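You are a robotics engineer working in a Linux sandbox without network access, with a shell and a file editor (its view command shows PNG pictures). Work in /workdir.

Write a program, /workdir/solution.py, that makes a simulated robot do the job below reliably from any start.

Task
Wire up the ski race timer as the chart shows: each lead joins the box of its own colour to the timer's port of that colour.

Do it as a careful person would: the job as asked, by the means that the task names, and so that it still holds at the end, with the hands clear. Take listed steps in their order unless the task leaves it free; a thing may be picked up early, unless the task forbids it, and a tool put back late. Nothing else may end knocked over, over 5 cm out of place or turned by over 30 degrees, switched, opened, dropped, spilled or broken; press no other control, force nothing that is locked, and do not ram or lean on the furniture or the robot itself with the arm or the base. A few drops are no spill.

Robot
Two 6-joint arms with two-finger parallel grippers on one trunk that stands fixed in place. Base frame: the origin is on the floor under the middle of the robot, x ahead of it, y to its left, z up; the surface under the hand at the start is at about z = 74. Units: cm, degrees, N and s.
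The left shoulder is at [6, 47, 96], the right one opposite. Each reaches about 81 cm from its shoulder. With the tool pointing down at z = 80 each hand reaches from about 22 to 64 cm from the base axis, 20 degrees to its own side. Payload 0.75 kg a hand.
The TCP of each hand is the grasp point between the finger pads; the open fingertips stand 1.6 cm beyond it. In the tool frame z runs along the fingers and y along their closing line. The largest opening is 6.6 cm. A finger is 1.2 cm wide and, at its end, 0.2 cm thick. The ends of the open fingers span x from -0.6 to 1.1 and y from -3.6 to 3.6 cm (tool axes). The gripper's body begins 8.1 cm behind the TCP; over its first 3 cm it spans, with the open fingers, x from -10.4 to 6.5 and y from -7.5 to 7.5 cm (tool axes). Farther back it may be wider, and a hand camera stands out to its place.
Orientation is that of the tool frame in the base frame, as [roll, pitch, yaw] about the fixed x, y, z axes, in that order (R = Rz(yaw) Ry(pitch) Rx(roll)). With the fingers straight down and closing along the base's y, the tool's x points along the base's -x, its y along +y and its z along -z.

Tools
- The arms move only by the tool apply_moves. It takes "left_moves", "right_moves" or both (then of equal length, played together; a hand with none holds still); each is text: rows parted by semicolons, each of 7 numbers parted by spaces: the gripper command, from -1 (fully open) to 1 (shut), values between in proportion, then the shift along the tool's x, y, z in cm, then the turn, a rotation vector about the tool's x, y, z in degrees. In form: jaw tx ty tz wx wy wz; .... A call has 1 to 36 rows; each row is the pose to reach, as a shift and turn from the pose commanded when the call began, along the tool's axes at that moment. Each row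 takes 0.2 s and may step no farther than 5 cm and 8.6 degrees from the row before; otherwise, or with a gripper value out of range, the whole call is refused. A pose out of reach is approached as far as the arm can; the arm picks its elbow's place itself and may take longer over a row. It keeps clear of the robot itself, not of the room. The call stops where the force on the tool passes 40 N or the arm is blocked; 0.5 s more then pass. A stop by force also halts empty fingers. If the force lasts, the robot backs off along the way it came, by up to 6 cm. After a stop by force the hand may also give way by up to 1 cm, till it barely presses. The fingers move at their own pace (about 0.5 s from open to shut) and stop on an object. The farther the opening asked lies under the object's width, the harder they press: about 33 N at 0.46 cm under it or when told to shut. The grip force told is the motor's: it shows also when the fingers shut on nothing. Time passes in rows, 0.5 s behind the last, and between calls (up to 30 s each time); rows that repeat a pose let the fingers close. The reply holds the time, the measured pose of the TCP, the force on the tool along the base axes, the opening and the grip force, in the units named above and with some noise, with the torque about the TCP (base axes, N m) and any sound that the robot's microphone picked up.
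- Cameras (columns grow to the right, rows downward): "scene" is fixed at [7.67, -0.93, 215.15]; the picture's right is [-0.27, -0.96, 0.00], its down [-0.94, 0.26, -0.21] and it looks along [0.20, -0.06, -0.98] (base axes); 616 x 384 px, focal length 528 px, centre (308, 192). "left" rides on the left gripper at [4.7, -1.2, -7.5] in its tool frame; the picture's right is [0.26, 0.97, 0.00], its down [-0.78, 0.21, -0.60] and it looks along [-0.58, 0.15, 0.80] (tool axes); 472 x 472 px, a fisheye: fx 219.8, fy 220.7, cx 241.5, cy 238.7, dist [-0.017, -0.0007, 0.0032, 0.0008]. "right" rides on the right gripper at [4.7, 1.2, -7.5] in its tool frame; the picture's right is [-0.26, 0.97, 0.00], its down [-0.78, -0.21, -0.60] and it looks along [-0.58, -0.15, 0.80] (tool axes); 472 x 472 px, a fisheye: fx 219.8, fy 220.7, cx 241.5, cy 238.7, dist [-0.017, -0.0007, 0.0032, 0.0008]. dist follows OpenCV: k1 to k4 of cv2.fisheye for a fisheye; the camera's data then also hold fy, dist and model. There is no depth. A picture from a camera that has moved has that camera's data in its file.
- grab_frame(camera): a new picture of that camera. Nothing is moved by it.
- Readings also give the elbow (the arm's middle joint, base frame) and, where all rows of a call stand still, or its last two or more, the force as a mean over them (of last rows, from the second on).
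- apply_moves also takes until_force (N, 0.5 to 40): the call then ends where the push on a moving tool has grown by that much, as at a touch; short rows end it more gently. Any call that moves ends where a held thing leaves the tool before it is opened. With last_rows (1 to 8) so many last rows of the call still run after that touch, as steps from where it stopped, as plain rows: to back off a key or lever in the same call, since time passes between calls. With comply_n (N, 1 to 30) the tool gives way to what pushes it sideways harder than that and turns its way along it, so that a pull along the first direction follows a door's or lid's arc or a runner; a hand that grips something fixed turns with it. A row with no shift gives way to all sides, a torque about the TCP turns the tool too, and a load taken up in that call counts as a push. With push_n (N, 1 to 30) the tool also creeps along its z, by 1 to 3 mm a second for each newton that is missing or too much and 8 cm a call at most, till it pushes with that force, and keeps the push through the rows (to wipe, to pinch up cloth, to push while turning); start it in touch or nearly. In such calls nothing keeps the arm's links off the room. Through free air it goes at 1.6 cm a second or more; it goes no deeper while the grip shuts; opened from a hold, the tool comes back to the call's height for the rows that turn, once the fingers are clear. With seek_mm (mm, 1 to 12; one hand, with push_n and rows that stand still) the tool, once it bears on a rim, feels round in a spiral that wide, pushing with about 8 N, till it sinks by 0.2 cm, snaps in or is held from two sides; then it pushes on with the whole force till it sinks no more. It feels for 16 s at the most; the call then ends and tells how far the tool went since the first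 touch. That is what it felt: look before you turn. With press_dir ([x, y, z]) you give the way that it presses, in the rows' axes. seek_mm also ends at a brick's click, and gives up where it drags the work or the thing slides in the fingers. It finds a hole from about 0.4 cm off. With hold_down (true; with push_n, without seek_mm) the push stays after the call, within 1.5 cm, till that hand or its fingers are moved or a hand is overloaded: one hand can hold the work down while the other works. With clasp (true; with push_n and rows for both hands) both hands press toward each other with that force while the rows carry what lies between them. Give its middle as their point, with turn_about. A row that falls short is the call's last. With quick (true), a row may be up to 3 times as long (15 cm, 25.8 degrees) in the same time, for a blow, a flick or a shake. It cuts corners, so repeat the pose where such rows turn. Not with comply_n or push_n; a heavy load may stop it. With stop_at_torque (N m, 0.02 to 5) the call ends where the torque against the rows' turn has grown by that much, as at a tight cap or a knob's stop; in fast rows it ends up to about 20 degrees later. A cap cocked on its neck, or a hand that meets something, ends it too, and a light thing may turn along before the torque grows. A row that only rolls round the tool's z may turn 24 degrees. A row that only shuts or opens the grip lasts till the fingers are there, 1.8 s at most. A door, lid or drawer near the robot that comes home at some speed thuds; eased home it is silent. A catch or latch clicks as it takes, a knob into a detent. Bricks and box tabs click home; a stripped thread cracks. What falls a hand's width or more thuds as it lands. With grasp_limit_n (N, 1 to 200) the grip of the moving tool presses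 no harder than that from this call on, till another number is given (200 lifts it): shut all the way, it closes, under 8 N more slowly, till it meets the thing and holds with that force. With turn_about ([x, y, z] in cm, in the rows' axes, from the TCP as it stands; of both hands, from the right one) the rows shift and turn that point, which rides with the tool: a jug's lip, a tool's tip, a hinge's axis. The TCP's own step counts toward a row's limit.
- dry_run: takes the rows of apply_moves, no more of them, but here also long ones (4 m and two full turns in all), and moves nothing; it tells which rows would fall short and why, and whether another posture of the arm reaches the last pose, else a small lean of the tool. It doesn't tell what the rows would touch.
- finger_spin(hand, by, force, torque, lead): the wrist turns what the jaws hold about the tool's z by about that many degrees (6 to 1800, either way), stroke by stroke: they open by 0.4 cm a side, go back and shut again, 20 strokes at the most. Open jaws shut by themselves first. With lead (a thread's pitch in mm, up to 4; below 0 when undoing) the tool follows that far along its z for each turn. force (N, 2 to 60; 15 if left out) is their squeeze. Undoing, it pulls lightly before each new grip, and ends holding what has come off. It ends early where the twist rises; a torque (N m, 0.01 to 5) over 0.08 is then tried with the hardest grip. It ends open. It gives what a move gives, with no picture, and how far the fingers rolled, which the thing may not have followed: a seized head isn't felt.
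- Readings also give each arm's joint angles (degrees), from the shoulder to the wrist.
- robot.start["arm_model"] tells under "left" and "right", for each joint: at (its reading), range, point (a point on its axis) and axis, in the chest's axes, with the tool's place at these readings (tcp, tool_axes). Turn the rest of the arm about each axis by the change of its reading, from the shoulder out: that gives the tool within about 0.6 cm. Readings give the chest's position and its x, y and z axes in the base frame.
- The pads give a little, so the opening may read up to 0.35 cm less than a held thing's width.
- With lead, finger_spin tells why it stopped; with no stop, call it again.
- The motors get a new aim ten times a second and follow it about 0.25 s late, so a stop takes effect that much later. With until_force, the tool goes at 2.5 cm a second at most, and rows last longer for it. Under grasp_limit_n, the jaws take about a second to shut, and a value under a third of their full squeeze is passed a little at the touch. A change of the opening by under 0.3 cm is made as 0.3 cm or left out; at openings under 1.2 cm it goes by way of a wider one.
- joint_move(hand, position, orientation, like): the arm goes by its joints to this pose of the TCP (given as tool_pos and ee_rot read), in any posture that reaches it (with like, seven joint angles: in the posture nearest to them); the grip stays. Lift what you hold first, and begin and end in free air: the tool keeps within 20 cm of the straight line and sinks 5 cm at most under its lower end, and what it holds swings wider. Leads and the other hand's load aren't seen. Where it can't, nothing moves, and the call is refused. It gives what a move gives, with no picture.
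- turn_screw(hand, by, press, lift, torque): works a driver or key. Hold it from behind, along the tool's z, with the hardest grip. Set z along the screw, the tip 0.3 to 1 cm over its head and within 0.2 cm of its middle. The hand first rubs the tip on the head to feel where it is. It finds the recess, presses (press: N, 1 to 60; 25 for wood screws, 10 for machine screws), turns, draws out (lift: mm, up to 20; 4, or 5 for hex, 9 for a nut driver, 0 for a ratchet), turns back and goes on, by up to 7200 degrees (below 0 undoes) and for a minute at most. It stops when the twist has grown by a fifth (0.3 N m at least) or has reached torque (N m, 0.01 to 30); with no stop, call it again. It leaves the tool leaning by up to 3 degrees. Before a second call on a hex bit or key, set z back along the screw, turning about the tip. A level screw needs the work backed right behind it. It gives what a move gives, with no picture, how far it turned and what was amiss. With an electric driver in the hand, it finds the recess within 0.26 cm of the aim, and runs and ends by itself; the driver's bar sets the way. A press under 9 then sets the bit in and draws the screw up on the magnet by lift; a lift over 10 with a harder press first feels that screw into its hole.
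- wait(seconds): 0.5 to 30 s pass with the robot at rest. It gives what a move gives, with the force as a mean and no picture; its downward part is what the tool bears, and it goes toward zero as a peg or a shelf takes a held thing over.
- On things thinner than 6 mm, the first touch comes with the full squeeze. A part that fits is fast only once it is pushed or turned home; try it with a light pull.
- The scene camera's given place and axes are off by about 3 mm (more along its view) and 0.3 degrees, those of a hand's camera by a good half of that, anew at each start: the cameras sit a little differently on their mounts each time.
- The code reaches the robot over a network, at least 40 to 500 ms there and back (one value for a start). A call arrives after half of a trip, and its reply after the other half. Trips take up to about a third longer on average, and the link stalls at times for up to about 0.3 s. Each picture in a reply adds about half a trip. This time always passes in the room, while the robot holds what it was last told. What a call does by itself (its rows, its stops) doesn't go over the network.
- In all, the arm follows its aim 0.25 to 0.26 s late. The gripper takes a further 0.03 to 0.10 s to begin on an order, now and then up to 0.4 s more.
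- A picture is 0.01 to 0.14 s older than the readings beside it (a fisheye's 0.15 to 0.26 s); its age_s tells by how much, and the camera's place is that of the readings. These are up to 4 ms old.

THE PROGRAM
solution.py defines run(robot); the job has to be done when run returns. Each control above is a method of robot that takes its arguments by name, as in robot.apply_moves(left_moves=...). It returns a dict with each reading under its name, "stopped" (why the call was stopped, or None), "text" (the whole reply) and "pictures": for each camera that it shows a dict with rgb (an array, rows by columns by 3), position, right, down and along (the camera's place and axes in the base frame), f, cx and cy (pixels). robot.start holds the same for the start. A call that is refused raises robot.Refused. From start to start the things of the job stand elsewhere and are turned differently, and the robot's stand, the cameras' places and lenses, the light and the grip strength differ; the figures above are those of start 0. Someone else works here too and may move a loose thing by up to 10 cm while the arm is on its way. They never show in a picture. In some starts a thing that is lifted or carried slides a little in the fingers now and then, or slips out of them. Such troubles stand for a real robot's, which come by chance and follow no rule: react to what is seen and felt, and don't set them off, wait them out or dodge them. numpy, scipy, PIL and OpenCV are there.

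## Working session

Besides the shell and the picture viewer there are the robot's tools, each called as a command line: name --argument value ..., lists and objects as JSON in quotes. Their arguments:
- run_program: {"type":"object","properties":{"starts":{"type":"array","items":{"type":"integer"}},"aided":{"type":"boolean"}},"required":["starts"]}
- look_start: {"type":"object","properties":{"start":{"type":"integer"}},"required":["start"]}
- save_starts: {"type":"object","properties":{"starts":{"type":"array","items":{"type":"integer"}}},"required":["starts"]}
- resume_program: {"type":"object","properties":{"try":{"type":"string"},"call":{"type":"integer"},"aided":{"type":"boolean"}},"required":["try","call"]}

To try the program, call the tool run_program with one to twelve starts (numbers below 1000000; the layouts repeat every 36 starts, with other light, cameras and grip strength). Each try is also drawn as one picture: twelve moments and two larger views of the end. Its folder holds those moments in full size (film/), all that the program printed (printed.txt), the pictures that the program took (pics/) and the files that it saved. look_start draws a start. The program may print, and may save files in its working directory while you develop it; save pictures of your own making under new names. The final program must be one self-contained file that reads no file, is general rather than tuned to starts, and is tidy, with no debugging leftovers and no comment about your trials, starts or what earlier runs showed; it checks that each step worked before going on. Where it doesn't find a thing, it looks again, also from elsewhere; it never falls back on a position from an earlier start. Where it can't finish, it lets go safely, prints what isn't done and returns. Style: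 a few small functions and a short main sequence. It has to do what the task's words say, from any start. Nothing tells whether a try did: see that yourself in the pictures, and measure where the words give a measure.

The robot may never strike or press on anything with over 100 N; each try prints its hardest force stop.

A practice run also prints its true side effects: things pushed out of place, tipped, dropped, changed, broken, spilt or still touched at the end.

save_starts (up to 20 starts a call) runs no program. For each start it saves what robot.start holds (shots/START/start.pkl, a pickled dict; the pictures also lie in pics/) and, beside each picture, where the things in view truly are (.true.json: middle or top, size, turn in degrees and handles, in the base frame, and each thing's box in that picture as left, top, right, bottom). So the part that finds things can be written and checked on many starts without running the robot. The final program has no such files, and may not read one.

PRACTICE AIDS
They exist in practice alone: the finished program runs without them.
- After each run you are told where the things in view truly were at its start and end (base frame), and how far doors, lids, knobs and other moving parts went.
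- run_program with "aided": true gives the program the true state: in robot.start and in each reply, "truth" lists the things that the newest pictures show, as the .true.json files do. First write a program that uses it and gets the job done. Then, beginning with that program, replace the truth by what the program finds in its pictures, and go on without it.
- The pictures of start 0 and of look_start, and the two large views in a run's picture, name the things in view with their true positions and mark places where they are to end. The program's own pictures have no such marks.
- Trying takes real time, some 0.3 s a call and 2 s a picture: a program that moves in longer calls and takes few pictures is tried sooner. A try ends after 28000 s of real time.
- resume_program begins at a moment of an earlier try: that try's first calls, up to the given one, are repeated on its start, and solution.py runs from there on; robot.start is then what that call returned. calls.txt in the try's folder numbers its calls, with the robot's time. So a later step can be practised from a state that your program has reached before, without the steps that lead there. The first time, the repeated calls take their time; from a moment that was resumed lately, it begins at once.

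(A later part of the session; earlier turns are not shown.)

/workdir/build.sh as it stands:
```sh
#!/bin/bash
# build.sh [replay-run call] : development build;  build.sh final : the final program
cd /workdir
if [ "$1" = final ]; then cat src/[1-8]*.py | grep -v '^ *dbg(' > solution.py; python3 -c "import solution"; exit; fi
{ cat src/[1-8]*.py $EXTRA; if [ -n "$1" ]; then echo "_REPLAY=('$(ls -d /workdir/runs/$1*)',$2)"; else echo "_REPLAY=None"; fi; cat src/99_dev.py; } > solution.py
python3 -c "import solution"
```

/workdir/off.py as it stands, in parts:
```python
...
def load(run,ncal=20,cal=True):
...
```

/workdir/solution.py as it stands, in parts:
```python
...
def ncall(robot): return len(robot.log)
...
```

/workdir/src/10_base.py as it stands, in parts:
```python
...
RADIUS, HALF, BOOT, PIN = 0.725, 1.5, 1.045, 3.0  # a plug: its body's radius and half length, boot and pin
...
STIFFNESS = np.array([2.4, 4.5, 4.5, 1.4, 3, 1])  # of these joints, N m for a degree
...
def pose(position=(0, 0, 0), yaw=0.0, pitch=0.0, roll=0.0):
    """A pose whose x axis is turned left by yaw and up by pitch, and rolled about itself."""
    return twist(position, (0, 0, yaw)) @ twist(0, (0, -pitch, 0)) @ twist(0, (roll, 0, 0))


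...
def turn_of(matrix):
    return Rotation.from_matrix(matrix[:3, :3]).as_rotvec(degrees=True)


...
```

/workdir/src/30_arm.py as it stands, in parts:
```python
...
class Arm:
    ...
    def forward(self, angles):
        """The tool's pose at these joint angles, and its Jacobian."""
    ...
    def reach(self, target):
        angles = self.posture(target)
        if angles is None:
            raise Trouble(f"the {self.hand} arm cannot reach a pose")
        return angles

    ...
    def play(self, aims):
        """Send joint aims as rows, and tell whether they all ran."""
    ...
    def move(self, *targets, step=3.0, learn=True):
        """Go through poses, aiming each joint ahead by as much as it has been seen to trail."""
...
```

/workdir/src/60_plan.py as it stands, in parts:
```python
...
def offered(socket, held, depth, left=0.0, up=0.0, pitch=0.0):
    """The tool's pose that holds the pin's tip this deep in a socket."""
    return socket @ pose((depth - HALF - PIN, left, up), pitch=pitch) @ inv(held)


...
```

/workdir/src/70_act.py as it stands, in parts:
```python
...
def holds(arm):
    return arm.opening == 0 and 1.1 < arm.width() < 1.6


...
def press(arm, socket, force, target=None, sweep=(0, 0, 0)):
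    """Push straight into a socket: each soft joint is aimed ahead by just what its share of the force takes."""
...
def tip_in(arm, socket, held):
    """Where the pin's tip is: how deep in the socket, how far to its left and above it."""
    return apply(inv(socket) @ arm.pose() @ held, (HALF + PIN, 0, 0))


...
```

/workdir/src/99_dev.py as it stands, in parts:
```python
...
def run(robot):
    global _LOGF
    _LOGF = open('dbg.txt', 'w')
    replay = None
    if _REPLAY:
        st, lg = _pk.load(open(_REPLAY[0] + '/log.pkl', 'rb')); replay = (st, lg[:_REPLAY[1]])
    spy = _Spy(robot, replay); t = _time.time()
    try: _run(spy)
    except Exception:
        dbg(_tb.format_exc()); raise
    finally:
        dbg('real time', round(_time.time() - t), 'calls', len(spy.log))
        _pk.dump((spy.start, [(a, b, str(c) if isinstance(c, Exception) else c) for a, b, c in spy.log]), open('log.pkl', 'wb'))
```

```bash
cd /workdir; python3 - <<'E'
import pickle
st,lg=pickle.load(open('runs/020_start0/log.pkl','rb'))
for n in (140,150,155,160,170):
    nm,kw,r=lg[n]
    print(n+1,nm,list(r['pictures'].keys()))
    for t in r['truth']:
        if 'green' in str(t.get('name')) : print('   ',{k:v for k,v in t.items() if k!='box'})
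E
grep -n 'push\|sweep\|measure\|seated\|^##' runs/020_start2/dbg.txt | sed 's/  */ /g' | cut -c1-120 | grep -v yellow | head -130
```

```text
141 grab_frame ['left']
    {'name': 'green lead', 'centre': [32.6, 18.9, 76.7], 'corners': [[31.8, 5.2, 80.8], [35.7, 3.1, 80.8], [45.2, 31.0, 78.5], [25.9, 22.8, 74.6]], 'top_z': 81.1}
    {'name': 'green jack plug', 'centre': [48.5, 31.0, 78.5], 'size': [1.5, 1.5, 7.0], 'yaw': -90.0, 'tilt': 90, 'foot_top_z': [77.6, 79.4]}
    {'name': 'green jack plug', 'centre': [38.9, 3.2, 80.2], 'size': [1.5, 1.5, 7.0], 'yaw': -92.0, 'tilt': 78, 'foot_top_z': [78.5, 81.8]}
151 apply_moves []
    {'name': 'green lead', 'centre': [35.1, 17.9, 76.1], 'corners': [[26.4, 18.4, 74.7], [43.1, 2.9, 78.8], [45.2, 31.0, 78.5], [26.7, 20.6, 75.3]], 'top_z': 78.8}
    {'name': 'green jack plug', 'centre': [48.5, 31.0, 78.5], 'size': [1.5, 1.5, 7.0], 'yaw': -89.0, 'tilt': 90, 'foot_top_z': [77.6, 79.4]}
    {'name': 'green jack plug', 'centre': [46.4, 2.9, 78.6], 'size': [1.5, 1.5, 7.0], 'yaw': -91.0, 'tilt': 87, 'foot_top_z': [77.6, 79.7]}
156 apply_moves []
    {'name': 'green lead', 'centre': [35.2, 17.8, 76.1], 'corners': [[26.5, 18.2, 74.7], [43.3, 2.9, 78.8], [45.2, 31.0, 78.5], [26.7, 20.4, 75.3]], 'top_z': 78.8}
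    {'name': 'green jack plug', 'centre': [48.5, 31.0, 78.5], 'size': [1.5, 1.5, 7.0], 'yaw': -89.0, 'tilt': 90, 'foot_top_z': [77.6, 79.4]}
    {'name': 'green jack plug', 'centre': [46.6, 2.9, 78.7], 'size': [1.5, 1.5, 7.0], 'yaw': -92.0, 'tilt': 87, 'foot_top_z': [77.6, 79.7]}
161 apply_moves []
    {'name': 'green lead', 'centre': [35.6, 17.6, 76.0], 'corners': [[26.8, 17.8, 74.8], [44.1, 2.8, 78.6], [45.2, 31.0, 78.5], [27.0, 20.0, 75.4]], 'top_z': 78.6}
    {'name': 'green jack plug', 'centre': [48.5, 31.0, 78.5], 'size': [1.5, 1.5, 7.0], 'yaw': -89.0, 'tilt': 90, 'foot_top_z': [77.6, 79.4]}
    {'name': 'green jack plug', 'centre': [47.4, 2.8, 78.6], 'size': [1.5, 1.5, 7.0], 'yaw': -91.0, 'tilt': 89, 'foot_top_z': [77.6, 79.5]}
171 grab_frame ['left']
    {'name': 'green lead', 'centre': [35.8, 17.5, 76.0], 'corners': [[27.2, 19.7, 75.5], [27.1, 17.5, 74.8], [44.7, 2.9, 78.5], [45.2, 31.0, 78.5]], 'top_z': 78.5}
    {'name': 'green jack plug', 'centre': [48.5, 31.0, 78.5], 'size': [1.5, 1.5, 7.0], 'yaw': -89.0, 'tilt': 90, 'foot_top_z': [77.6, 79.4]}
    {'name': 'green jack plug', 'centre': [47.9, 2.9, 78.5], 'size': [1.5, 1.5, 7.0], 'yaw': -91.0, 'tilt': 90, 'foot_top_z': [77.6, 79.4]}
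2:## ('green', 'box') 50 [(0.95, 42.1, -9.6, 110), (0.92, 37.5, -11.0, 110), (0.25, 38.7, -10.2, -170), (0.23, 43.5, -13
10:## ('green', 'box') 70 [(1.13, 32.3, -3.2, 0), (0.91, 33.7, -9.8, -30), (0.33, 26.1, -3.6, 160), (0.25, 30.1, -7.8, 1
18: call 78 apply_moves stopped: stopped in row 5 (left hand): the held thing left the tool; the commanded pose is now t
20:## ('green', 'box') 87 [(1.06, 31.3, -2.8, 10), (0.99, 33.7, -9.8, -30), (0.34, 27.3, -3.4, -170), (0.26, 29.9, -7.6,
28: measure 97 0.39 held [ 0.06 -0.11 -0.02] [ 0. 2.66 -0.09] socket [-0. -0.01 0.02] q [ 29.55 9.27 133.36 -34.49 27.49
38: sweep 106 0.15 [0.68 0.01 0.12] [-4.0, 0.1, -1.8]
39: push 107 8 [0.95 0.05 0.18] [-0.75 -0.07 0.65] [-8.6, 2.5, 0.1] 1.33 None
40: push 108 12 [1.16 0.06 0.21] [-1.27 -0.06 1.13] [-18.3, 2.4, 4.9] 1.33 None
41: push 109 16 [1.18 0.08 0.19] [-1.36 -0.02 1.38] [-28.8, 4.3, 5.5] 1.33 None
42: push 110 20 [1.22 0.07 0.14] [-1.79 -0.04 1.91] [-34.8, 2.4, 9.6] 1.33 None
43: call 111 apply_moves stopped: stopped in row 3 (left hand): the force on the tool passed its limit at 40 N (the read
44: push 111 24 [1.22 0.07 0.09] [-2.04 0.17 2.53] [-4.4, 0.1, 3.4] 1.33 None
45: push 112 28 [1.44 0.12 0.01] [-1.94 0.38 2.36] [-36.4, 4.5, 6.7] 1.34 None
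46: push 113 32 [ 2.01 0.18 -0.05] [-1.78 0.12 2. ] [-32.6, 0.3, 2.7] 1.34 None
47: push 114 32 [ 2.55 0.17 -0.01] [-1.8 -0.22 1.64] [-31.8, 0.5, 3.1] 1.34 None
48: push 115 32 [ 3.11 0.13 -0.01] [-1.46 -0.15 1.15] [-31.5, 1.3, 0.3] 1.34 None
49: push 116 32 [ 3.6 0.12 -0.03] [-1.46 -0.15 0.85] [-35.9, 2.0, 3.0] 1.33 snap
50: seated 121 0.4 3.07 [-1.43 -0.03 0.05] [ 0. -0.66 0.02]
51:## ('green', 'port') 129 [(0.93, 33.3, -2.6, -80), (0.54, 47.7, 39.2, 100), (0.47, 44.7, 38.8, 180), (0.39, 23.1, 25.
59: measure 139 0.44 held [ 0.02 -0.09 -0.04] [-0.01 -1.08 -0.58] socket [ 0. -0.1 -0.02] q [ 57.62 34.4 89.09 -20.69 46
69: sweep 148 0.15 [0.52 0.15 0.13] [-3.9, 2.3, -1.6]
70: sweep 149 0.08 [0.89 0.16 0.14] [-2.0, 0.5, -0.7]
71: push 150 8 [1. 0.16 0.17] [ 0.26 -0.36 -0.18] [-9.2, 3.0, 0.0] 1.34 None
72: push 151 12 [1.14 0.17 0.17] [ 0.34 -0.36 -0.33] [-12.7, 3.3, -0.9] 1.34 None
73: push 152 16 [1.32 0.2 0.19] [ 0.08 -0.35 -0.18] [-16.9, 2.8, -0.6] 1.34 None
74: push 153 20 [1.46 0.22 0.19] [-0.01 -0.45 -0.13] [-22.2, 0.4, -1.9] 1.34 None
75: push 154 24 [1.66 0.24 0.17] [-0.27 -0.34 0.02] [-25.4, 1.8, -1.1] 1.34 None
76: push 155 28 [1.84 0.22 0.16] [-0.19 -0.44 -0.03] [-29.0, 3.8, -1.2] 1.34 None
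77: push 156 32 [2.05 0.22 0.18] [-0.28 -0.54 0.02] [-30.7, 4.1, -2.9] 1.34 None
78: push 157 36 [2.34 0.21 0.22] [-0.19 -0.84 0.07] [-31.4, 2.6, -3.4] 1.34 None
79: push 158 36 [2.73 0.24 0.24] [-0.03 -1.14 0.07] [-29.5, 1.2, -4.8] 1.34 None
80: push 159 36 [2.98 0.23 0.26] [ 0.14 -1.23 0.06] [-30.7, 4.9, -3.6] 1.34 None
81: push 160 36 [3.21 0.24 0.27] [ 0.22 -1.33 0.21] [-35.8, 4.2, -2.9] 1.34 snap
82: seated 165 0.4 3.02 [-1.48 0.07 -0.01] [ 0. 0.17 -0.25]
83:## ('red', 'box') 173 [(0.88, 41.1, 2.8, -90), (0.82, 36.5, 2.6, -90), (0.2, 39.7, 3.2, 10), (0.19, 43.5, -20.6, 90)]
91:## ('red', 'box') 193 [(0.86, 41.1, 2.8, -90), (0.83, 36.5, 2.6, -90), (0.2, 39.7, 3.2, 10), (0.17, 42.5, 1.8, 170)] 
99:## ('red', 'box') 213 [(0.98, 35.9, 1.2, -70), (0.9, 38.5, -12.8, -90), (0.18, 34.3, 5.2, 110), (0.18, 38.3, -20.8, 9
107: measure 223 0.41 held [0.25 0.02 0.02] [-0.01 -5.54 -0.14] socket [ 0. 0.03 -0.01] q [ 43.45 18.96 116.82 -20.03 34
117: sweep 232 0.15 [ 0.65 -0.06 0.14] [-4.8, -1.5, -0.3]
118: sweep 233 0.08 [ 0.97 -0.05 0.18] [-2.2, 0.4, -0.2]
119: push 234 8 [ 1.12 -0.04 0.17] [-0.21 -0.37 -0.04] [-11.9, -3.4, 0.4] 1.34 None
120: push 235 12 [ 1.4 -0.04 0.19] [-0.14 -0.67 -0.09] [-15.5, -4.0, 1.1] 1.33 None
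121: push 236 16 [ 1.53 -0.04 0.16] [-0.23 -0.58 -0.34] [-24.5, -6.7, 1.0] 1.33 None
122: push 237 20 [ 1.89 -0.03 0.16] [-0.15 -0.69 -0.51] [-23.3, -3.7, -0.4] 1.33 None
123: push 238 20 [ 2.2 -0.01 0.1 ] [-0.17 -0.89 -0.51] [-23.7, -3.9, -2.3] 1.33 None
124: push 239 24 [ 2.71 -0.04 0.14] [-0.1 -1.29 -0.87] [-23.6, -3.9, -2.2] 1.33 None
125: push 240 24 [ 3.3 -0.02 0.16] [-0.05 -1.61 -1.04] [-26.9, -4.1, -0.8] 1.33 snap
126: seated 245 0.42 3.03 [-1.47 0.03 0.04] [-0. -0.36 -0.11]
127:## ('red', 'port') 253 [(1.17, 23.3, -2.2, -150), (0.37, 49.1, -21.6, 0), (0.2, 26.9, 0.0, 40), (0.19, 23.7, -3.6, 1
135: measure 263 0.4 held [ 0.04 -0.13 0.05] [-0.01 -1.04 -0.81] socket [ 0. -0.08 -0.02] q [ 60.9 42.51 74.24 -19.38 54
145: sweep 272 0.15 [1. 0.06 0.16] [-4.5, 4.2, 0.5]
146: push 273 8 [1.26 0.04 0.18] [ 0.48 0.05 -0.29] [-14.4, 9.9, 1.1] 1.34 None
147: push 274 12 [1.55 0.11 0.15] [ 0.56 0.16 -0.64] [-14.5, 4.4, -0.3] 1.34 None
148: push 275 16 [1.8 0.12 0.15] [ 0.56 0.16 -0.65] [-21.3, 6.6, 0.3] 1.34 None
149: push 276 20 [2.24 0.11 0.11] [ 0.46 0.08 -0.6 ] [-23.0, 5.8, -0.5] 1.34 None
150: push 277 20 [2.96 0.1 0.12] [ 0.36 -0.11 -0.56] [-21.0, 5.2, -2.5] 1.34 snap
151: seated 282 0.41 3.0 [-1.5 0.1 0.02] [ 0. 0.23 -0.26]
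190:## ('blue', 'box') 400 [(0.91, 26.1, 9.2, -100), (0.82, 32.3, 11.8, -110), (0.26, 33.7, 15.6, 70), (0.22, 26.7, 13.2
198:## ('blue', 'box') 420 [(0.8, 30.1, -4.6, -70), (0.79, 32.5, 11.6, -120), (0.27, 28.3, -1.0, 120), (0.27, 34.5, 15.4
206: measure 430 0.39 held [ 0.02 -0.01 -0.07] [ 0. -1.07 0.36] socket [0. 0.06 0.03] q [ 25.41 9.88 133.01 -30.42 29.6 
216: sweep 439 0.15 [ 0.72 -0.06 0.21] [-4.5, -2.2, 0.1]
217: push 440 8 [ 0.99 -0.04 0.28] [ 0.21 -0.55 -0.75] [-8.4, -3.1, -0.6] 1.34 None
218: push 441 12 [ 1.14 -0.03 0.27] [ 0.2 -0.47 -0.74] [-21.9, -4.5, 3.6] 1.33 None
219: push 442 16 [ 1.22 -0.03 0.22] [ 0.29 -0.43 -1.09] [-27.5, -3.7, 5.6] 1.33 None
220: push 443 20 [ 1.37 -0.03 0.21] [ 0.36 -0.35 -1.04] [-29.9, -5.3, 2.0] 1.33 None
221: push 444 24 [ 1.56 -0.05 0.16] [ 0.54 -0.4 -1.35] [-35.4, -4.4, 2.0] 1.34 None
222: push 445 28 [ 1.79 -0.08 0.14] [ 0.53 -0.49 -1.47] [-34.5, -3.1, 1.2] 1.34 None
223: call 446 apply_moves stopped: stopped in row 3 (right hand): the force on the tool passed its limit at 40 N (the re
224: push 446 32 [ 1.94 -0.12 0.18] [ 0.53 -0.59 -1.48] [1.4, -0.1, 1.0] 1.34 None
225: push 447 36 [ 2.49 -0.09 0.16] [ 0.59 -0.81 -1.47] [-37.3, -2.7, -0.7] 1.34 None
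226: push 448 36 [ 3.09 -0.09 0.19] [ 0.56 -0.96 -1.3 ] [-37.2, -4.0, -0.8] 1.34 None
227: call 449 apply_moves stopped: stopped in row 3 (right hand): the force on the tool passed its limit at 40 N (the re
228: push 449 36 [ 3.59 -0.16 0.2 ] [ 0.54 -1.15 -1.43] [-5.6, -0.2, 5.7] 1.34 snap
229: seated 454 0.36 3.08 [-1.42 0.01 0.04] [-0. -0.56 -0.26]
230:## ('blue', 'port') 462 [(0.89, 32.9, 12.4, 70), (0.44, 48.7, -39.6, 70), (0.28, 45.1, -39.2, 170), (0.26, 31.1, 8.2
240: call 473 apply_moves stopped: stopped in row 10 (right hand): the force on the tool passed its limit at 44 N (the r
242:## ('blue', 'port') 485 [(0.94, 32.5, 11.6, 80), (0.39, 48.7, -40.8, -70), (0.26, 45.3, -40.4, 170), (0.18, 31.7, 7.
250: call 494 apply_moves stopped: stopped in row 13 (right hand): the force on the tool passed its limit at 41 N (the r
252:## ('blue', 'port') 506 [(0.53, 32.3, 11.0, 80), (0.45, 48.5, -38.4, -70), (0.26, 44.9, -38.2, 170), (0.18, 41.5, -3
254:## ('blue', 'port') 512 [(0.81, 32.3, 11.0, 80), (0.45, 48.7, -39.8, 80), (0.26, 45.3, -39.4, 170), (0.18, 31.3, 4.8
262:## ('blue', 'port') 532 [(0.85, 36.1, 10.6, 70), (0.47, 48.7, -39.6, 80), (0.27, 45.3, -39.4, 170), (0.19, 32.5, -23
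270: measure 542 0.4 held [-0.08 -0.02 -0.05] [-0.01 -2.09 -0.48] socket [ 0. -0.12 0.01] q [ 55.17 34.32 88.92 -17.02 4
280: sweep 551 0.15 [0.87 0.06 0.2 ] [-5.8, -2.2, -0.6]
281: push 552 8 [1.14 0.09 0.18] [-0.19 -0.17 0.27] [-14.2, -7.6, 0.8] 1.34 None
282: push 553 12 [1.48 0.08 0.19] [-0.3 -0.28 0.21] [-19.5, -6.3, 0.3] 1.33 None
283: push 554 16 [1.5 0.11 0.17] [-0.21 -0.09 0.25] [-25.3, -9.0, 1.3] 1.33 None
284: push 555 20 [1.65 0.13 0.14] [-0.13 -0.1 0.19] [-27.9, -6.8, 0.9] 1.33 None
285: push 556 24 [1.68 0.14 0.12] [-0.22 0.19 0.13] [-32.1, -9.5, 0.7] 1.33 None
286: push 557 28 [2.22 0.13 0.12] [-0.15 -0.22 -0.13] [-32.5, -7.0, -2.4] 1.33 None
287: push 558 28 [2.75 0.12 0.13] [-0.08 -0.43 -0.3 ] [-30.0, -6.1, -4.2] 1.33 None
288: push 559 28 [3.3 0.13 0.12] [-0.02 -0.65 -0.47] [-31.2, -5.3, -2.1] 1.33 snap
289: seated 564 0.38 3.07 [-1.43 0.1 -0.04] [ 0. 0.04 -0.69]
290: seated 568 0.39 3.04 [-1.46 0.04 0.04] [-0. -0.44 -0.64]
291: seated 572 0.38 2.93 [-1.57 0.01 0.01] [ 0. 0.06 -0.22]
292: seated 576 0.42 2.94 [-1.56 0.02 0.05] [ 0. -0.32 0.04]
293: seated 580 0.39 2.92 [-1.58 0.02 0. ] [ 0. 0.36 -0.01]
294: seated 584 0.37 2.99 [-1.51 0.02 0.06] [ 0. -0.42 0.06]
295: seated 588 0.37 3.08 [-1.42 -0.04 -0.01] [ 0. 0.18 -0.68]
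328: seated 688 0.4 3.09 [-1.41 0. 0.04] [-0. -0.53 -0.62]
329: seated 692 0.39 2.95 [-1.55 0.04 0. ] [ 0. 0.02 -0.27]
330: seated 696 0.43 2.96 [-1.54 0.04 0.05] [-0. -0.22 -0.21]
331: seated 700 0.41 2.93 [-1.57 0.02 -0. ] [-0. 0.31 0.17]
332: seated 704 0.38 3.02 [-1.48 0.02 0.05] [ 0. -0.47 0.04]
333: seated 708 0.37 3.05 [-1.45 -0.03 -0. ] [ 0. 0.19 -0.58]
```

```bash
cd /workdir; cat > exp11.py <<'E'

def true_plug(arm, socket, colour='green'):
    ts=[t for t in arm.reply.get('truth',[]) if t['name']==colour+' jack plug']
    if not ts: return None
    t=min(ts,key=lambda t:norm(np.array(t['centre'])-socket[:3,3]))
    return t['centre'],t['yaw'],t['tilt']

def push_home(arm, socket, held):
    for k in range(3):
        depth, left, up = tip_in(arm, socket, held)
        if np.hypot(left, up) < 0.06: break
        arm.move(offered(socket, held, depth + 0.1), learn=False)
        print("centre", tip_in(arm, socket, held), turn_of(inv(socket) @ arm.pose() @ held), arm.reply[arm.hand + "_contact_force"], true_plug(arm, socket))
    force = 8
    for _ in range(12):
        before = tip_in(arm, socket, held)[0]
        press(arm, socket, force, offered(socket, held, before))
        depth, snapped = tip_in(arm, socket, held)[0], "snap" in arm.reply["text"]
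        print("   push", force, tip_in(arm, socket, held), turn_of(inv(socket) @ arm.pose() @ held), arm.reply[arm.hand + "_contact_force"], arm.reply.get("heard"), true_plug(arm, socket))
        if snapped or not holds(arm) or depth > PIN + 0.6:
            break
        if depth < before + 0.35:
            force = min(force + 4, 32)
    raise SystemExit
E
sed -i 's/except Exception:/except SystemExit: pass\n    except Exception:/' src/99_dev.py
EXTRA=exp11.py ./build.sh 020_start0 150
```

```text
(no output)
```

resume_program --try "020_start0" --call 150 --aided true

```text
start 0: the program ran to its end; ended at 308 s after 0 calls; force stops 0; side effects: timer green lead b is still touched; picture: runs/021_start0/film.png
truly, at the start (base frame, cm): green lead middle [43.7, -31.8, 74.3]; green jack plug middle [37.9, -16.7, 74.7], turned 26.0 degrees; green jack plug middle [42.3, -14.6, 74.7], turned 26.0 degrees; red lead middle [35.0, 12.1, 74.3]; red jack plug middle [34.3, -4.9, 74.7], turned -174.0 degrees; red jack plug middle [39.1, -4.4, 74.7], turned 6.0 degrees; yellow lead middle [29.8, -33.4, 74.3]; yellow jack plug middle [28.2, -16.5, 74.7], turned 177.0 degrees; yellow jack plug middle [33.0, -16.7, 74.7], turned 177.0 degrees; blue lead middle [26.2, 23.9, 74.3]; blue jack plug middle [24.0, 7.0, 74.7], turned 0.0 degrees; blue jack plug middle [28.8, 7.0, 74.7], turned 0.0 degrees
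truly, at the end (base frame, cm): green lead middle [35.0, 17.9, 76.1]; green jack plug middle [48.5, 31.0, 78.5], turned -89.0 degrees; green jack plug middle [46.2, 2.8, 78.6], turned -91.0 degrees; red lead middle [35.1, 11.9, 74.3]; red jack plug middle [34.7, -5.3, 74.8], turned 8.0 degrees; red jack plug middle [39.1, -4.4, 74.7], turned 6.0 degrees; yellow lead middle [29.0, -33.3, 74.3]; yellow jack plug middle [28.2, -16.4, 74.8], turned 176.0 degrees; yellow jack plug middle [33.0, -16.7, 74.8], turned -16.0 degrees; blue lead middle [26.3, 24.1, 74.3]; blue jack plug middle [24.2, 7.3, 74.8], turned 2.0 degrees; blue jack plug middle [28.5, 7.1, 74.7], turned 179.0 degrees; wiring chart middle [75.1, -0.3, 87.3], turned -78.0 degrees
centre [1.19 0.08 0.2 ] [ 0.04 -0.42 -0.01] [-13.0, 3.1, 3.6] ([46.5, 31.0, 78.7], -104.0, 87)
centre [1.37 0.06 0.18] [ 0.11 -0.42 -0.16] [-17.7, 2.8, 2.5] ([46.6, 31.0, 78.6], -102.0, 87)
centre [1.66 0.06 0.16] [ 0.19 -0.41 -0.12] [-18.5, 1.3, -0.3] ([46.8, 31.0, 78.6], -98.0, 88)
   push 8 [1.79 0.07 0.15] [ 0.27 -0.41 -0.17] [-26.6, 2.3, 1.3] None ([46.9, 31.0, 78.6], -99.0, 88)
   push 12 [2.   0.06 0.17] [ 0.42 -0.53 -0.36] [-29.7, -0.7, 2.3] None ([47.1, 31.0, 78.6], -98.0, 88)
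   push 16 [2.38 0.08 0.17] [ 0.31 -0.6  -0.32] [-32.0, 2.0, 1.2] None ([47.4, 31.0, 78.6], -94.0, 89)
   push 16 [2.75 0.03 0.16] [ 0.46 -0.6  -0.52] [-31.3, -0.2, 0.6] None ([47.7, 31.0, 78.5], -94.0, 89)
   push 16 [3.19 0.04 0.15] [ 0.44 -0.67 -0.33] [-29.7, 0.9, -0.9] None ([48.2, 31.0, 78.5], -93.0, 89)
   push 16 [3.5  0.04 0.15] [ 0.42 -0.64 -0.24] [-34.7, 2.8, 1.3] snap ([48.5, 31.0, 78.5], -92.0, 89)
```

```bash
cd /workdir; python3 - <<'E'
s=open('exp11.py').read()
s=s.replace("def push_home(arm, socket, held):\n","_push_home = push_home\ndef push_home(arm, socket, held):\n    if ncall(arm.robot) < 150: return _push_home(arm, socket, held)\n")
open('exp11.py','w').write(s)
E
EXTRA=exp11.py ./build.sh 020_start0 150; grep -n "SystemExit" solution.py
```

```text
879:    raise SystemExit
917:    except SystemExit: pass
```

resume_program --try "020_start0" --call 150 --aided true

```text
start 0: the program ran to its end; ended at 361 s after 14 calls; force stops 0; side effects: none; picture: runs/022_start0/film.png
truly, at the start (base frame, cm): green lead middle [43.7, -31.8, 74.3]; green jack plug middle [37.9, -16.7, 74.7], turned 26.0 degrees; green jack plug middle [42.3, -14.6, 74.7], turned 26.0 degrees; red lead middle [35.0, 12.1, 74.3]; red jack plug middle [34.3, -4.9, 74.7], turned -174.0 degrees; red jack plug middle [39.1, -4.4, 74.7], turned 6.0 degrees; yellow lead middle [29.8, -33.4, 74.3]; yellow jack plug middle [28.2, -16.5, 74.7], turned 177.0 degrees; yellow jack plug middle [33.0, -16.7, 74.7], turned 177.0 degrees; blue lead middle [26.2, 23.9, 74.3]; blue jack plug middle [24.0, 7.0, 74.7], turned 0.0 degrees; blue jack plug middle [28.8, 7.0, 74.7], turned 0.0 degrees
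truly, at the end (base frame, cm): green lead middle [36.1, 17.4, 75.9]; green jack plug middle [48.5, 31.0, 78.5], turned -89.0 degrees; green jack plug middle [48.5, 2.8, 78.5], turned -91.0 degrees; red lead middle [35.1, 11.9, 74.3]; red jack plug middle [34.7, -5.3, 74.8], turned 8.0 degrees; red jack plug middle [39.1, -4.4, 74.7], turned 6.0 degrees; yellow lead middle [29.0, -33.3, 74.3]; yellow jack plug middle [28.2, -16.4, 74.8], turned 176.0 degrees; yellow jack plug middle [33.0, -16.7, 74.8], turned -16.0 degrees; blue lead middle [26.3, 24.1, 74.3]; blue jack plug middle [24.2, 7.3, 74.8], turned 2.0 degrees; blue jack plug middle [28.5, 7.1, 74.7], turned 179.0 degrees
centre [0.94 0.07 0.19] [ 0.18 -0.19  0.19] [-7.4, 11.7, 3.0] ([46.4, 2.8, 78.6], -91.0, 88)
centre [1.02 0.05 0.18] [ 0.01 -0.07  0.29] [-6.3, 6.6, 5.7] ([46.4, 2.8, 78.6], -90.0, 88)
centre [1.03 0.04 0.18] [ 0.01 -0.07  0.29] [-6.1, 6.0, 4.9] ([46.4, 2.8, 78.6], -90.0, 88)
   push 8 [1.16 0.09 0.2 ] [-0.01 -0.18  0.29] [-10.8, 3.4, 2.1] None ([46.6, 2.8, 78.6], -90.0, 88)
   push 12 [1.32 0.06 0.2 ] [-0.03 -0.18 -0.01] [-18.0, 8.0, 2.8] None ([46.7, 2.8, 78.6], -90.0, 88)
   push 16 [1.61 0.13 0.18] [-0.13 -0.17  0.03] [-22.5, 8.5, 1.2] None ([47.0, 2.8, 78.6], -91.0, 88)
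   push 20 [1.92 0.13 0.14] [-0.04 -0.06  0.25] [-25.6, 6.2, 0.4] None ([47.3, 2.8, 78.6], -91.0, 89)
   push 24 [2.07 0.13 0.13] [ 0.03 -0.07  0.19] [-30.1, 8.9, 0.6] None ([47.4, 2.8, 78.5], -91.0, 89)
   push 28 [2.33 0.14 0.12] [ 0.19 -0.28  0.27] [-28.8, 8.0, -1.9] None ([47.7, 2.8, 78.5], -90.0, 89)
   push 32 [2.91 0.11 0.17] [ 0.22 -0.48 -0.  ] [-25.9, 2.3, -3.6] None ([48.3, 2.8, 78.5], -90.0, 89)
   push 32 [3.14 0.12 0.14] [ 0.21 -0.47  0.09] [-36.4, 11.1, -0.4] snap ([48.5, 2.8, 78.5], -90.0, 89)
```

```bash
cd /workdir; cat > exp12.py <<'E'

def true_plug(arm, socket, colour='green'):
    ts=[t for t in arm.reply.get('truth',[]) if t['name']==colour+' jack plug']
    if not ts: return None
    t=min(ts,key=lambda t:norm(np.array(t['centre'])-socket[:3,3]))
    return t['centre'],t['tilt']

def press2(arm, socket, forces, target=None, rolls=None):
    angles = arm.angles() if target is None else arm.reach(target)
    jacobian = arm.forward(angles)[1]
    turn = solve(jacobian, np.r_[socket[:3, 0], 0, 0, 0])
    trail = np.where(turn > 0, arm.trail[1], arm.trail[0])
    aims = angles + trail + np.array(forces) / 100 @ socket[:3, :3].T @ jacobian[:3] / STIFFNESS
    if rolls is not None: aims[:, 5] += rolls
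    arm.play(aims)

GAIN, DY, DZ, DR = 0, 0, 8, 0
_push_home = push_home
def push_home(arm, socket, held):
    if ncall(arm.robot) < 150: return _push_home(arm, socket, held)
    force = 8
    for _ in range(12):
        before = tip_in(arm, socket, held)[0]
        body = (inv(socket) @ arm.pose() @ held)[:3, 3]
        wave = np.array([1, 1, -1, -1, 1, 1, -1, -1, 0])
        press2(arm, socket, np.c_[force + 0 * wave, -GAIN * body[1] + DY * wave, -GAIN * body[2] + DZ * wave], offered(socket, held, before), DR * wave)
        depth, snapped = tip_in(arm, socket, held)[0], "snap" in arm.reply["text"]
        print("   push", force, tip_in(arm, socket, held), (inv(socket) @ arm.pose() @ held)[1:3, 3], turn_of(inv(socket) @ arm.pose() @ held), arm.reply[arm.hand + "_contact_force"], arm.reply.get("heard"), true_plug(arm, socket))
        if snapped or not holds(arm) or depth > PIN + 0.6:
            break
        if depth < before + 0.35:
            force = min(force + 4, 32)
    raise SystemExit
E
EXTRA=exp12.py ./build.sh 020_start0 150
```

```text
(no output)
```

resume_program --try "020_start0" --call 150 --aided true

```text
start 0: the program ran to its end; ended at 364 s after 10 calls; force stops 0; side effects: none; picture: runs/023_start0/film.png
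truly, at the start (base frame, cm): green lead middle [43.7, -31.8, 74.3]; green jack plug middle [37.9, -16.7, 74.7], turned 26.0 degrees; green jack plug middle [42.3, -14.6, 74.7], turned 26.0 degrees; red lead middle [35.0, 12.1, 74.3]; red jack plug middle [34.3, -4.9, 74.7], turned -174.0 degrees; red jack plug middle [39.1, -4.4, 74.7], turned 6.0 degrees; yellow lead middle [29.8, -33.4, 74.3]; yellow jack plug middle [28.2, -16.5, 74.7], turned 177.0 degrees; yellow jack plug middle [33.0, -16.7, 74.7], turned 177.0 degrees; blue lead middle [26.2, 23.9, 74.3]; blue jack plug middle [24.0, 7.0, 74.7], turned 0.0 degrees; blue jack plug middle [28.8, 7.0, 74.7], turned 0.0 degrees
truly, at the end (base frame, cm): green lead middle [36.1, 17.4, 75.9]; green jack plug middle [48.5, 31.0, 78.5], turned -89.0 degrees; green jack plug middle [48.5, 2.8, 78.5], turned -91.0 degrees; red lead middle [35.1, 11.9, 74.3]; red jack plug middle [34.7, -5.3, 74.8], turned 8.0 degrees; red jack plug middle [39.1, -4.4, 74.7], turned 6.0 degrees; yellow lead middle [29.0, -33.3, 74.3]; yellow jack plug middle [28.2, -16.4, 74.8], turned 176.0 degrees; yellow jack plug middle [33.0, -16.7, 74.8], turned -16.0 degrees; blue lead middle [26.3, 24.1, 74.3]; blue jack plug middle [24.2, 7.3, 74.8], turned 2.0 degrees; blue jack plug middle [28.5, 7.1, 74.7], turned 179.0 degrees
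   push 8 [1.23 0.12 0.05] [0.12 0.02] [-0.03 -0.39  0.02] [-4.4, -4.2, 2.4] None ([46.6, 2.9, 78.5], 90)
   push 8 [1.5  0.11 0.05] [0.12 0.05] [ 0.06 -0.09 -0.07] [-12.0, 8.6, 0.4] None ([46.9, 2.9, 78.5], 90)
   push 12 [1.85 0.11 0.14] [0.11 0.11] [-0.06 -0.38  0.08] [-10.2, -6.2, 2.8] None ([47.2, 2.8, 78.6], 89)
   push 12 [1.98 0.13 0.04] [0.12 0.04] [0.13 0.02 0.14] [-17.2, 4.9, 2.7] None ([47.4, 2.9, 78.5], 90)
   push 16 [ 2.14  0.08 -0.03] [ 0.04 -0.01] [-0.03  0.25  0.42] [-19.3, 1.7, 3.8] None ([47.5, 2.8, 78.5], 91)
   push 20 [2.75 0.14 0.09] [0.12 0.07] [-0.27 -0.24  0.23] [-14.8, -7.3, 0.7] None ([48.1, 2.8, 78.5], 90)
   push 20 [3.18 0.14 0.  ] [0.11 0.  ] [-0.28 -0.02  0.4 ] [-16.2, -11.5, 8.1] snap ([48.5, 2.8, 78.5], 90)
```

```bash
cd /workdir; sed -i 's/^GAIN, DY, DZ, DR = .*/GAIN, DY, DZ, DR = 0, 6, 8, 0/; s/-GAIN \* body\[1\] + DY \* wave/-GAIN * body[1] + DY * np.array([1, 1, 1, 1, -1, -1, -1, -1, 0])/' exp12.py; EXTRA=exp12.py ./build.sh 020_start0 150
```

```text
(no output)
```

resume_program --try "020_start0" --call 150 --aided true

```text
start 0: the program ran to its end; ended at 366 s after 10 calls; force stops 0; side effects: none; picture: runs/024_start0/film.png
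truly, at the start (base frame, cm): green lead middle [43.7, -31.8, 74.3]; green jack plug middle [37.9, -16.7, 74.7], turned 26.0 degrees; green jack plug middle [42.3, -14.6, 74.7], turned 26.0 degrees; red lead middle [35.0, 12.1, 74.3]; red jack plug middle [34.3, -4.9, 74.7], turned -174.0 degrees; red jack plug middle [39.1, -4.4, 74.7], turned 6.0 degrees; yellow lead middle [29.8, -33.4, 74.3]; yellow jack plug middle [28.2, -16.5, 74.7], turned 177.0 degrees; yellow jack plug middle [33.0, -16.7, 74.7], turned 177.0 degrees; blue lead middle [26.2, 23.9, 74.3]; blue jack plug middle [24.0, 7.0, 74.7], turned 0.0 degrees; blue jack plug middle [28.8, 7.0, 74.7], turned 0.0 degrees
truly, at the end (base frame, cm): green lead middle [36.1, 17.4, 75.9]; green jack plug middle [48.5, 31.0, 78.5], turned -89.0 degrees; green jack plug middle [48.5, 2.8, 78.5], turned -91.0 degrees; red lead middle [35.1, 11.9, 74.3]; red jack plug middle [34.7, -5.3, 74.8], turned 8.0 degrees; red jack plug middle [39.1, -4.4, 74.7], turned 6.0 degrees; yellow lead middle [29.0, -33.3, 74.3]; yellow jack plug middle [28.2, -16.4, 74.8], turned 176.0 degrees; yellow jack plug middle [33.0, -16.7, 74.8], turned -16.0 degrees; blue lead middle [26.3, 24.1, 74.3]; blue jack plug middle [24.2, 7.3, 74.8], turned 2.0 degrees; blue jack plug middle [28.5, 7.1, 74.7], turned 179.0 degrees
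   push 8 [1.27 0.05 0.11] [0.03 0.09] [-0.11 -0.27  0.25] [-6.9, -1.4, 3.2] None ([46.7, 2.8, 78.5], 89)
   push 8 [1.57 0.11 0.15] [0.09 0.13] [-0.22 -0.37  0.2 ] [-9.1, 3.6, 0.6] None ([47.0, 2.8, 78.6], 89)
   push 12 [1.92 0.1  0.08] [0.1  0.07] [-0.06 -0.17 -0.03] [-18.2, 8.1, 1.2] None ([47.3, 2.8, 78.5], 90)
   push 12 [2.03 0.06 0.02] [0.02 0.04] [-0.19  0.27  0.53] [-20.3, 9.0, 4.0] None ([47.4, 2.8, 78.5], 90)
   push 16 [ 2.15  0.07 -0.02] [0.01 0.01] [-0.01  0.36  0.71] [-19.2, 1.4, 3.9] None ([47.5, 2.8, 78.5], 90)
   push 20 [2.61 0.11 0.02] [0.08 0.01] [-0.25 -0.04  0.33] [-23.1, 4.8, 0.8] None ([47.9, 2.8, 78.5], 90)
   push 20 [3.12 0.13 0.08] [0.12 0.07] [-0.11 -0.14  0.19] [-21.3, 3.1, 0.3] snap ([48.4, 2.8, 78.5], 89)
```

```bash
cd /workdir; cat maps.py; python3 maps.py 020_start0 0 760
```

```text
from off import *
import re
arms,views,lg=load(sys.argv[1])
lines=[l for l in open(rundir(sys.argv[1])+'/dbg.txt') if l.startswith('##')]
items=[(int(re.search(r'\) (\d+) ',l).group(1)),re.sub(r"[(),']",'',l[3:l.index(')')])) for l in lines]
lo,hi=int(sys.argv[2]),int(sys.argv[3]);items=items[lo:hi]
def rgbmap(vs,xs=(16,58),ys=(-52,52),z=75.0,cell=0.17):
    pts=grid(np.arange(*xs,cell),np.arange(*ys,cell),z);tot=0;ws=1e-60
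    for v in vs:
        ray=v.pose[:3,3]-pts;w=v.sample(v.arm.unhidden,pts)*np.maximum(ray[...,2],0)/norm(ray,axis=-1)**4
        w=(w*1e4)**8
        tot=tot+v.sample(v.rgb,pts)*w[...,None];ws=ws+w*1.0+1e-60
    return (tot/ws[...,None])[::-1,::-1]
ims=[]
for n,t in items:
    vs=[v for v in views if v.n<=n][-2:]
    im=rgbmap(vs).astype(np.uint8).copy();cv2.putText(im,f'{n} {t}',(3,240),0,.6,(255,255,255),2);ims.append(im)
tile(ims,3)
```

```bash
cd /workdir; python3 maps.py 020_start0 0 12; cp v/a.png v/m0a.png; python3 maps.py 020_start2 0 12; cp v/a.png v/m2a.png
```

```text
(no output)
```

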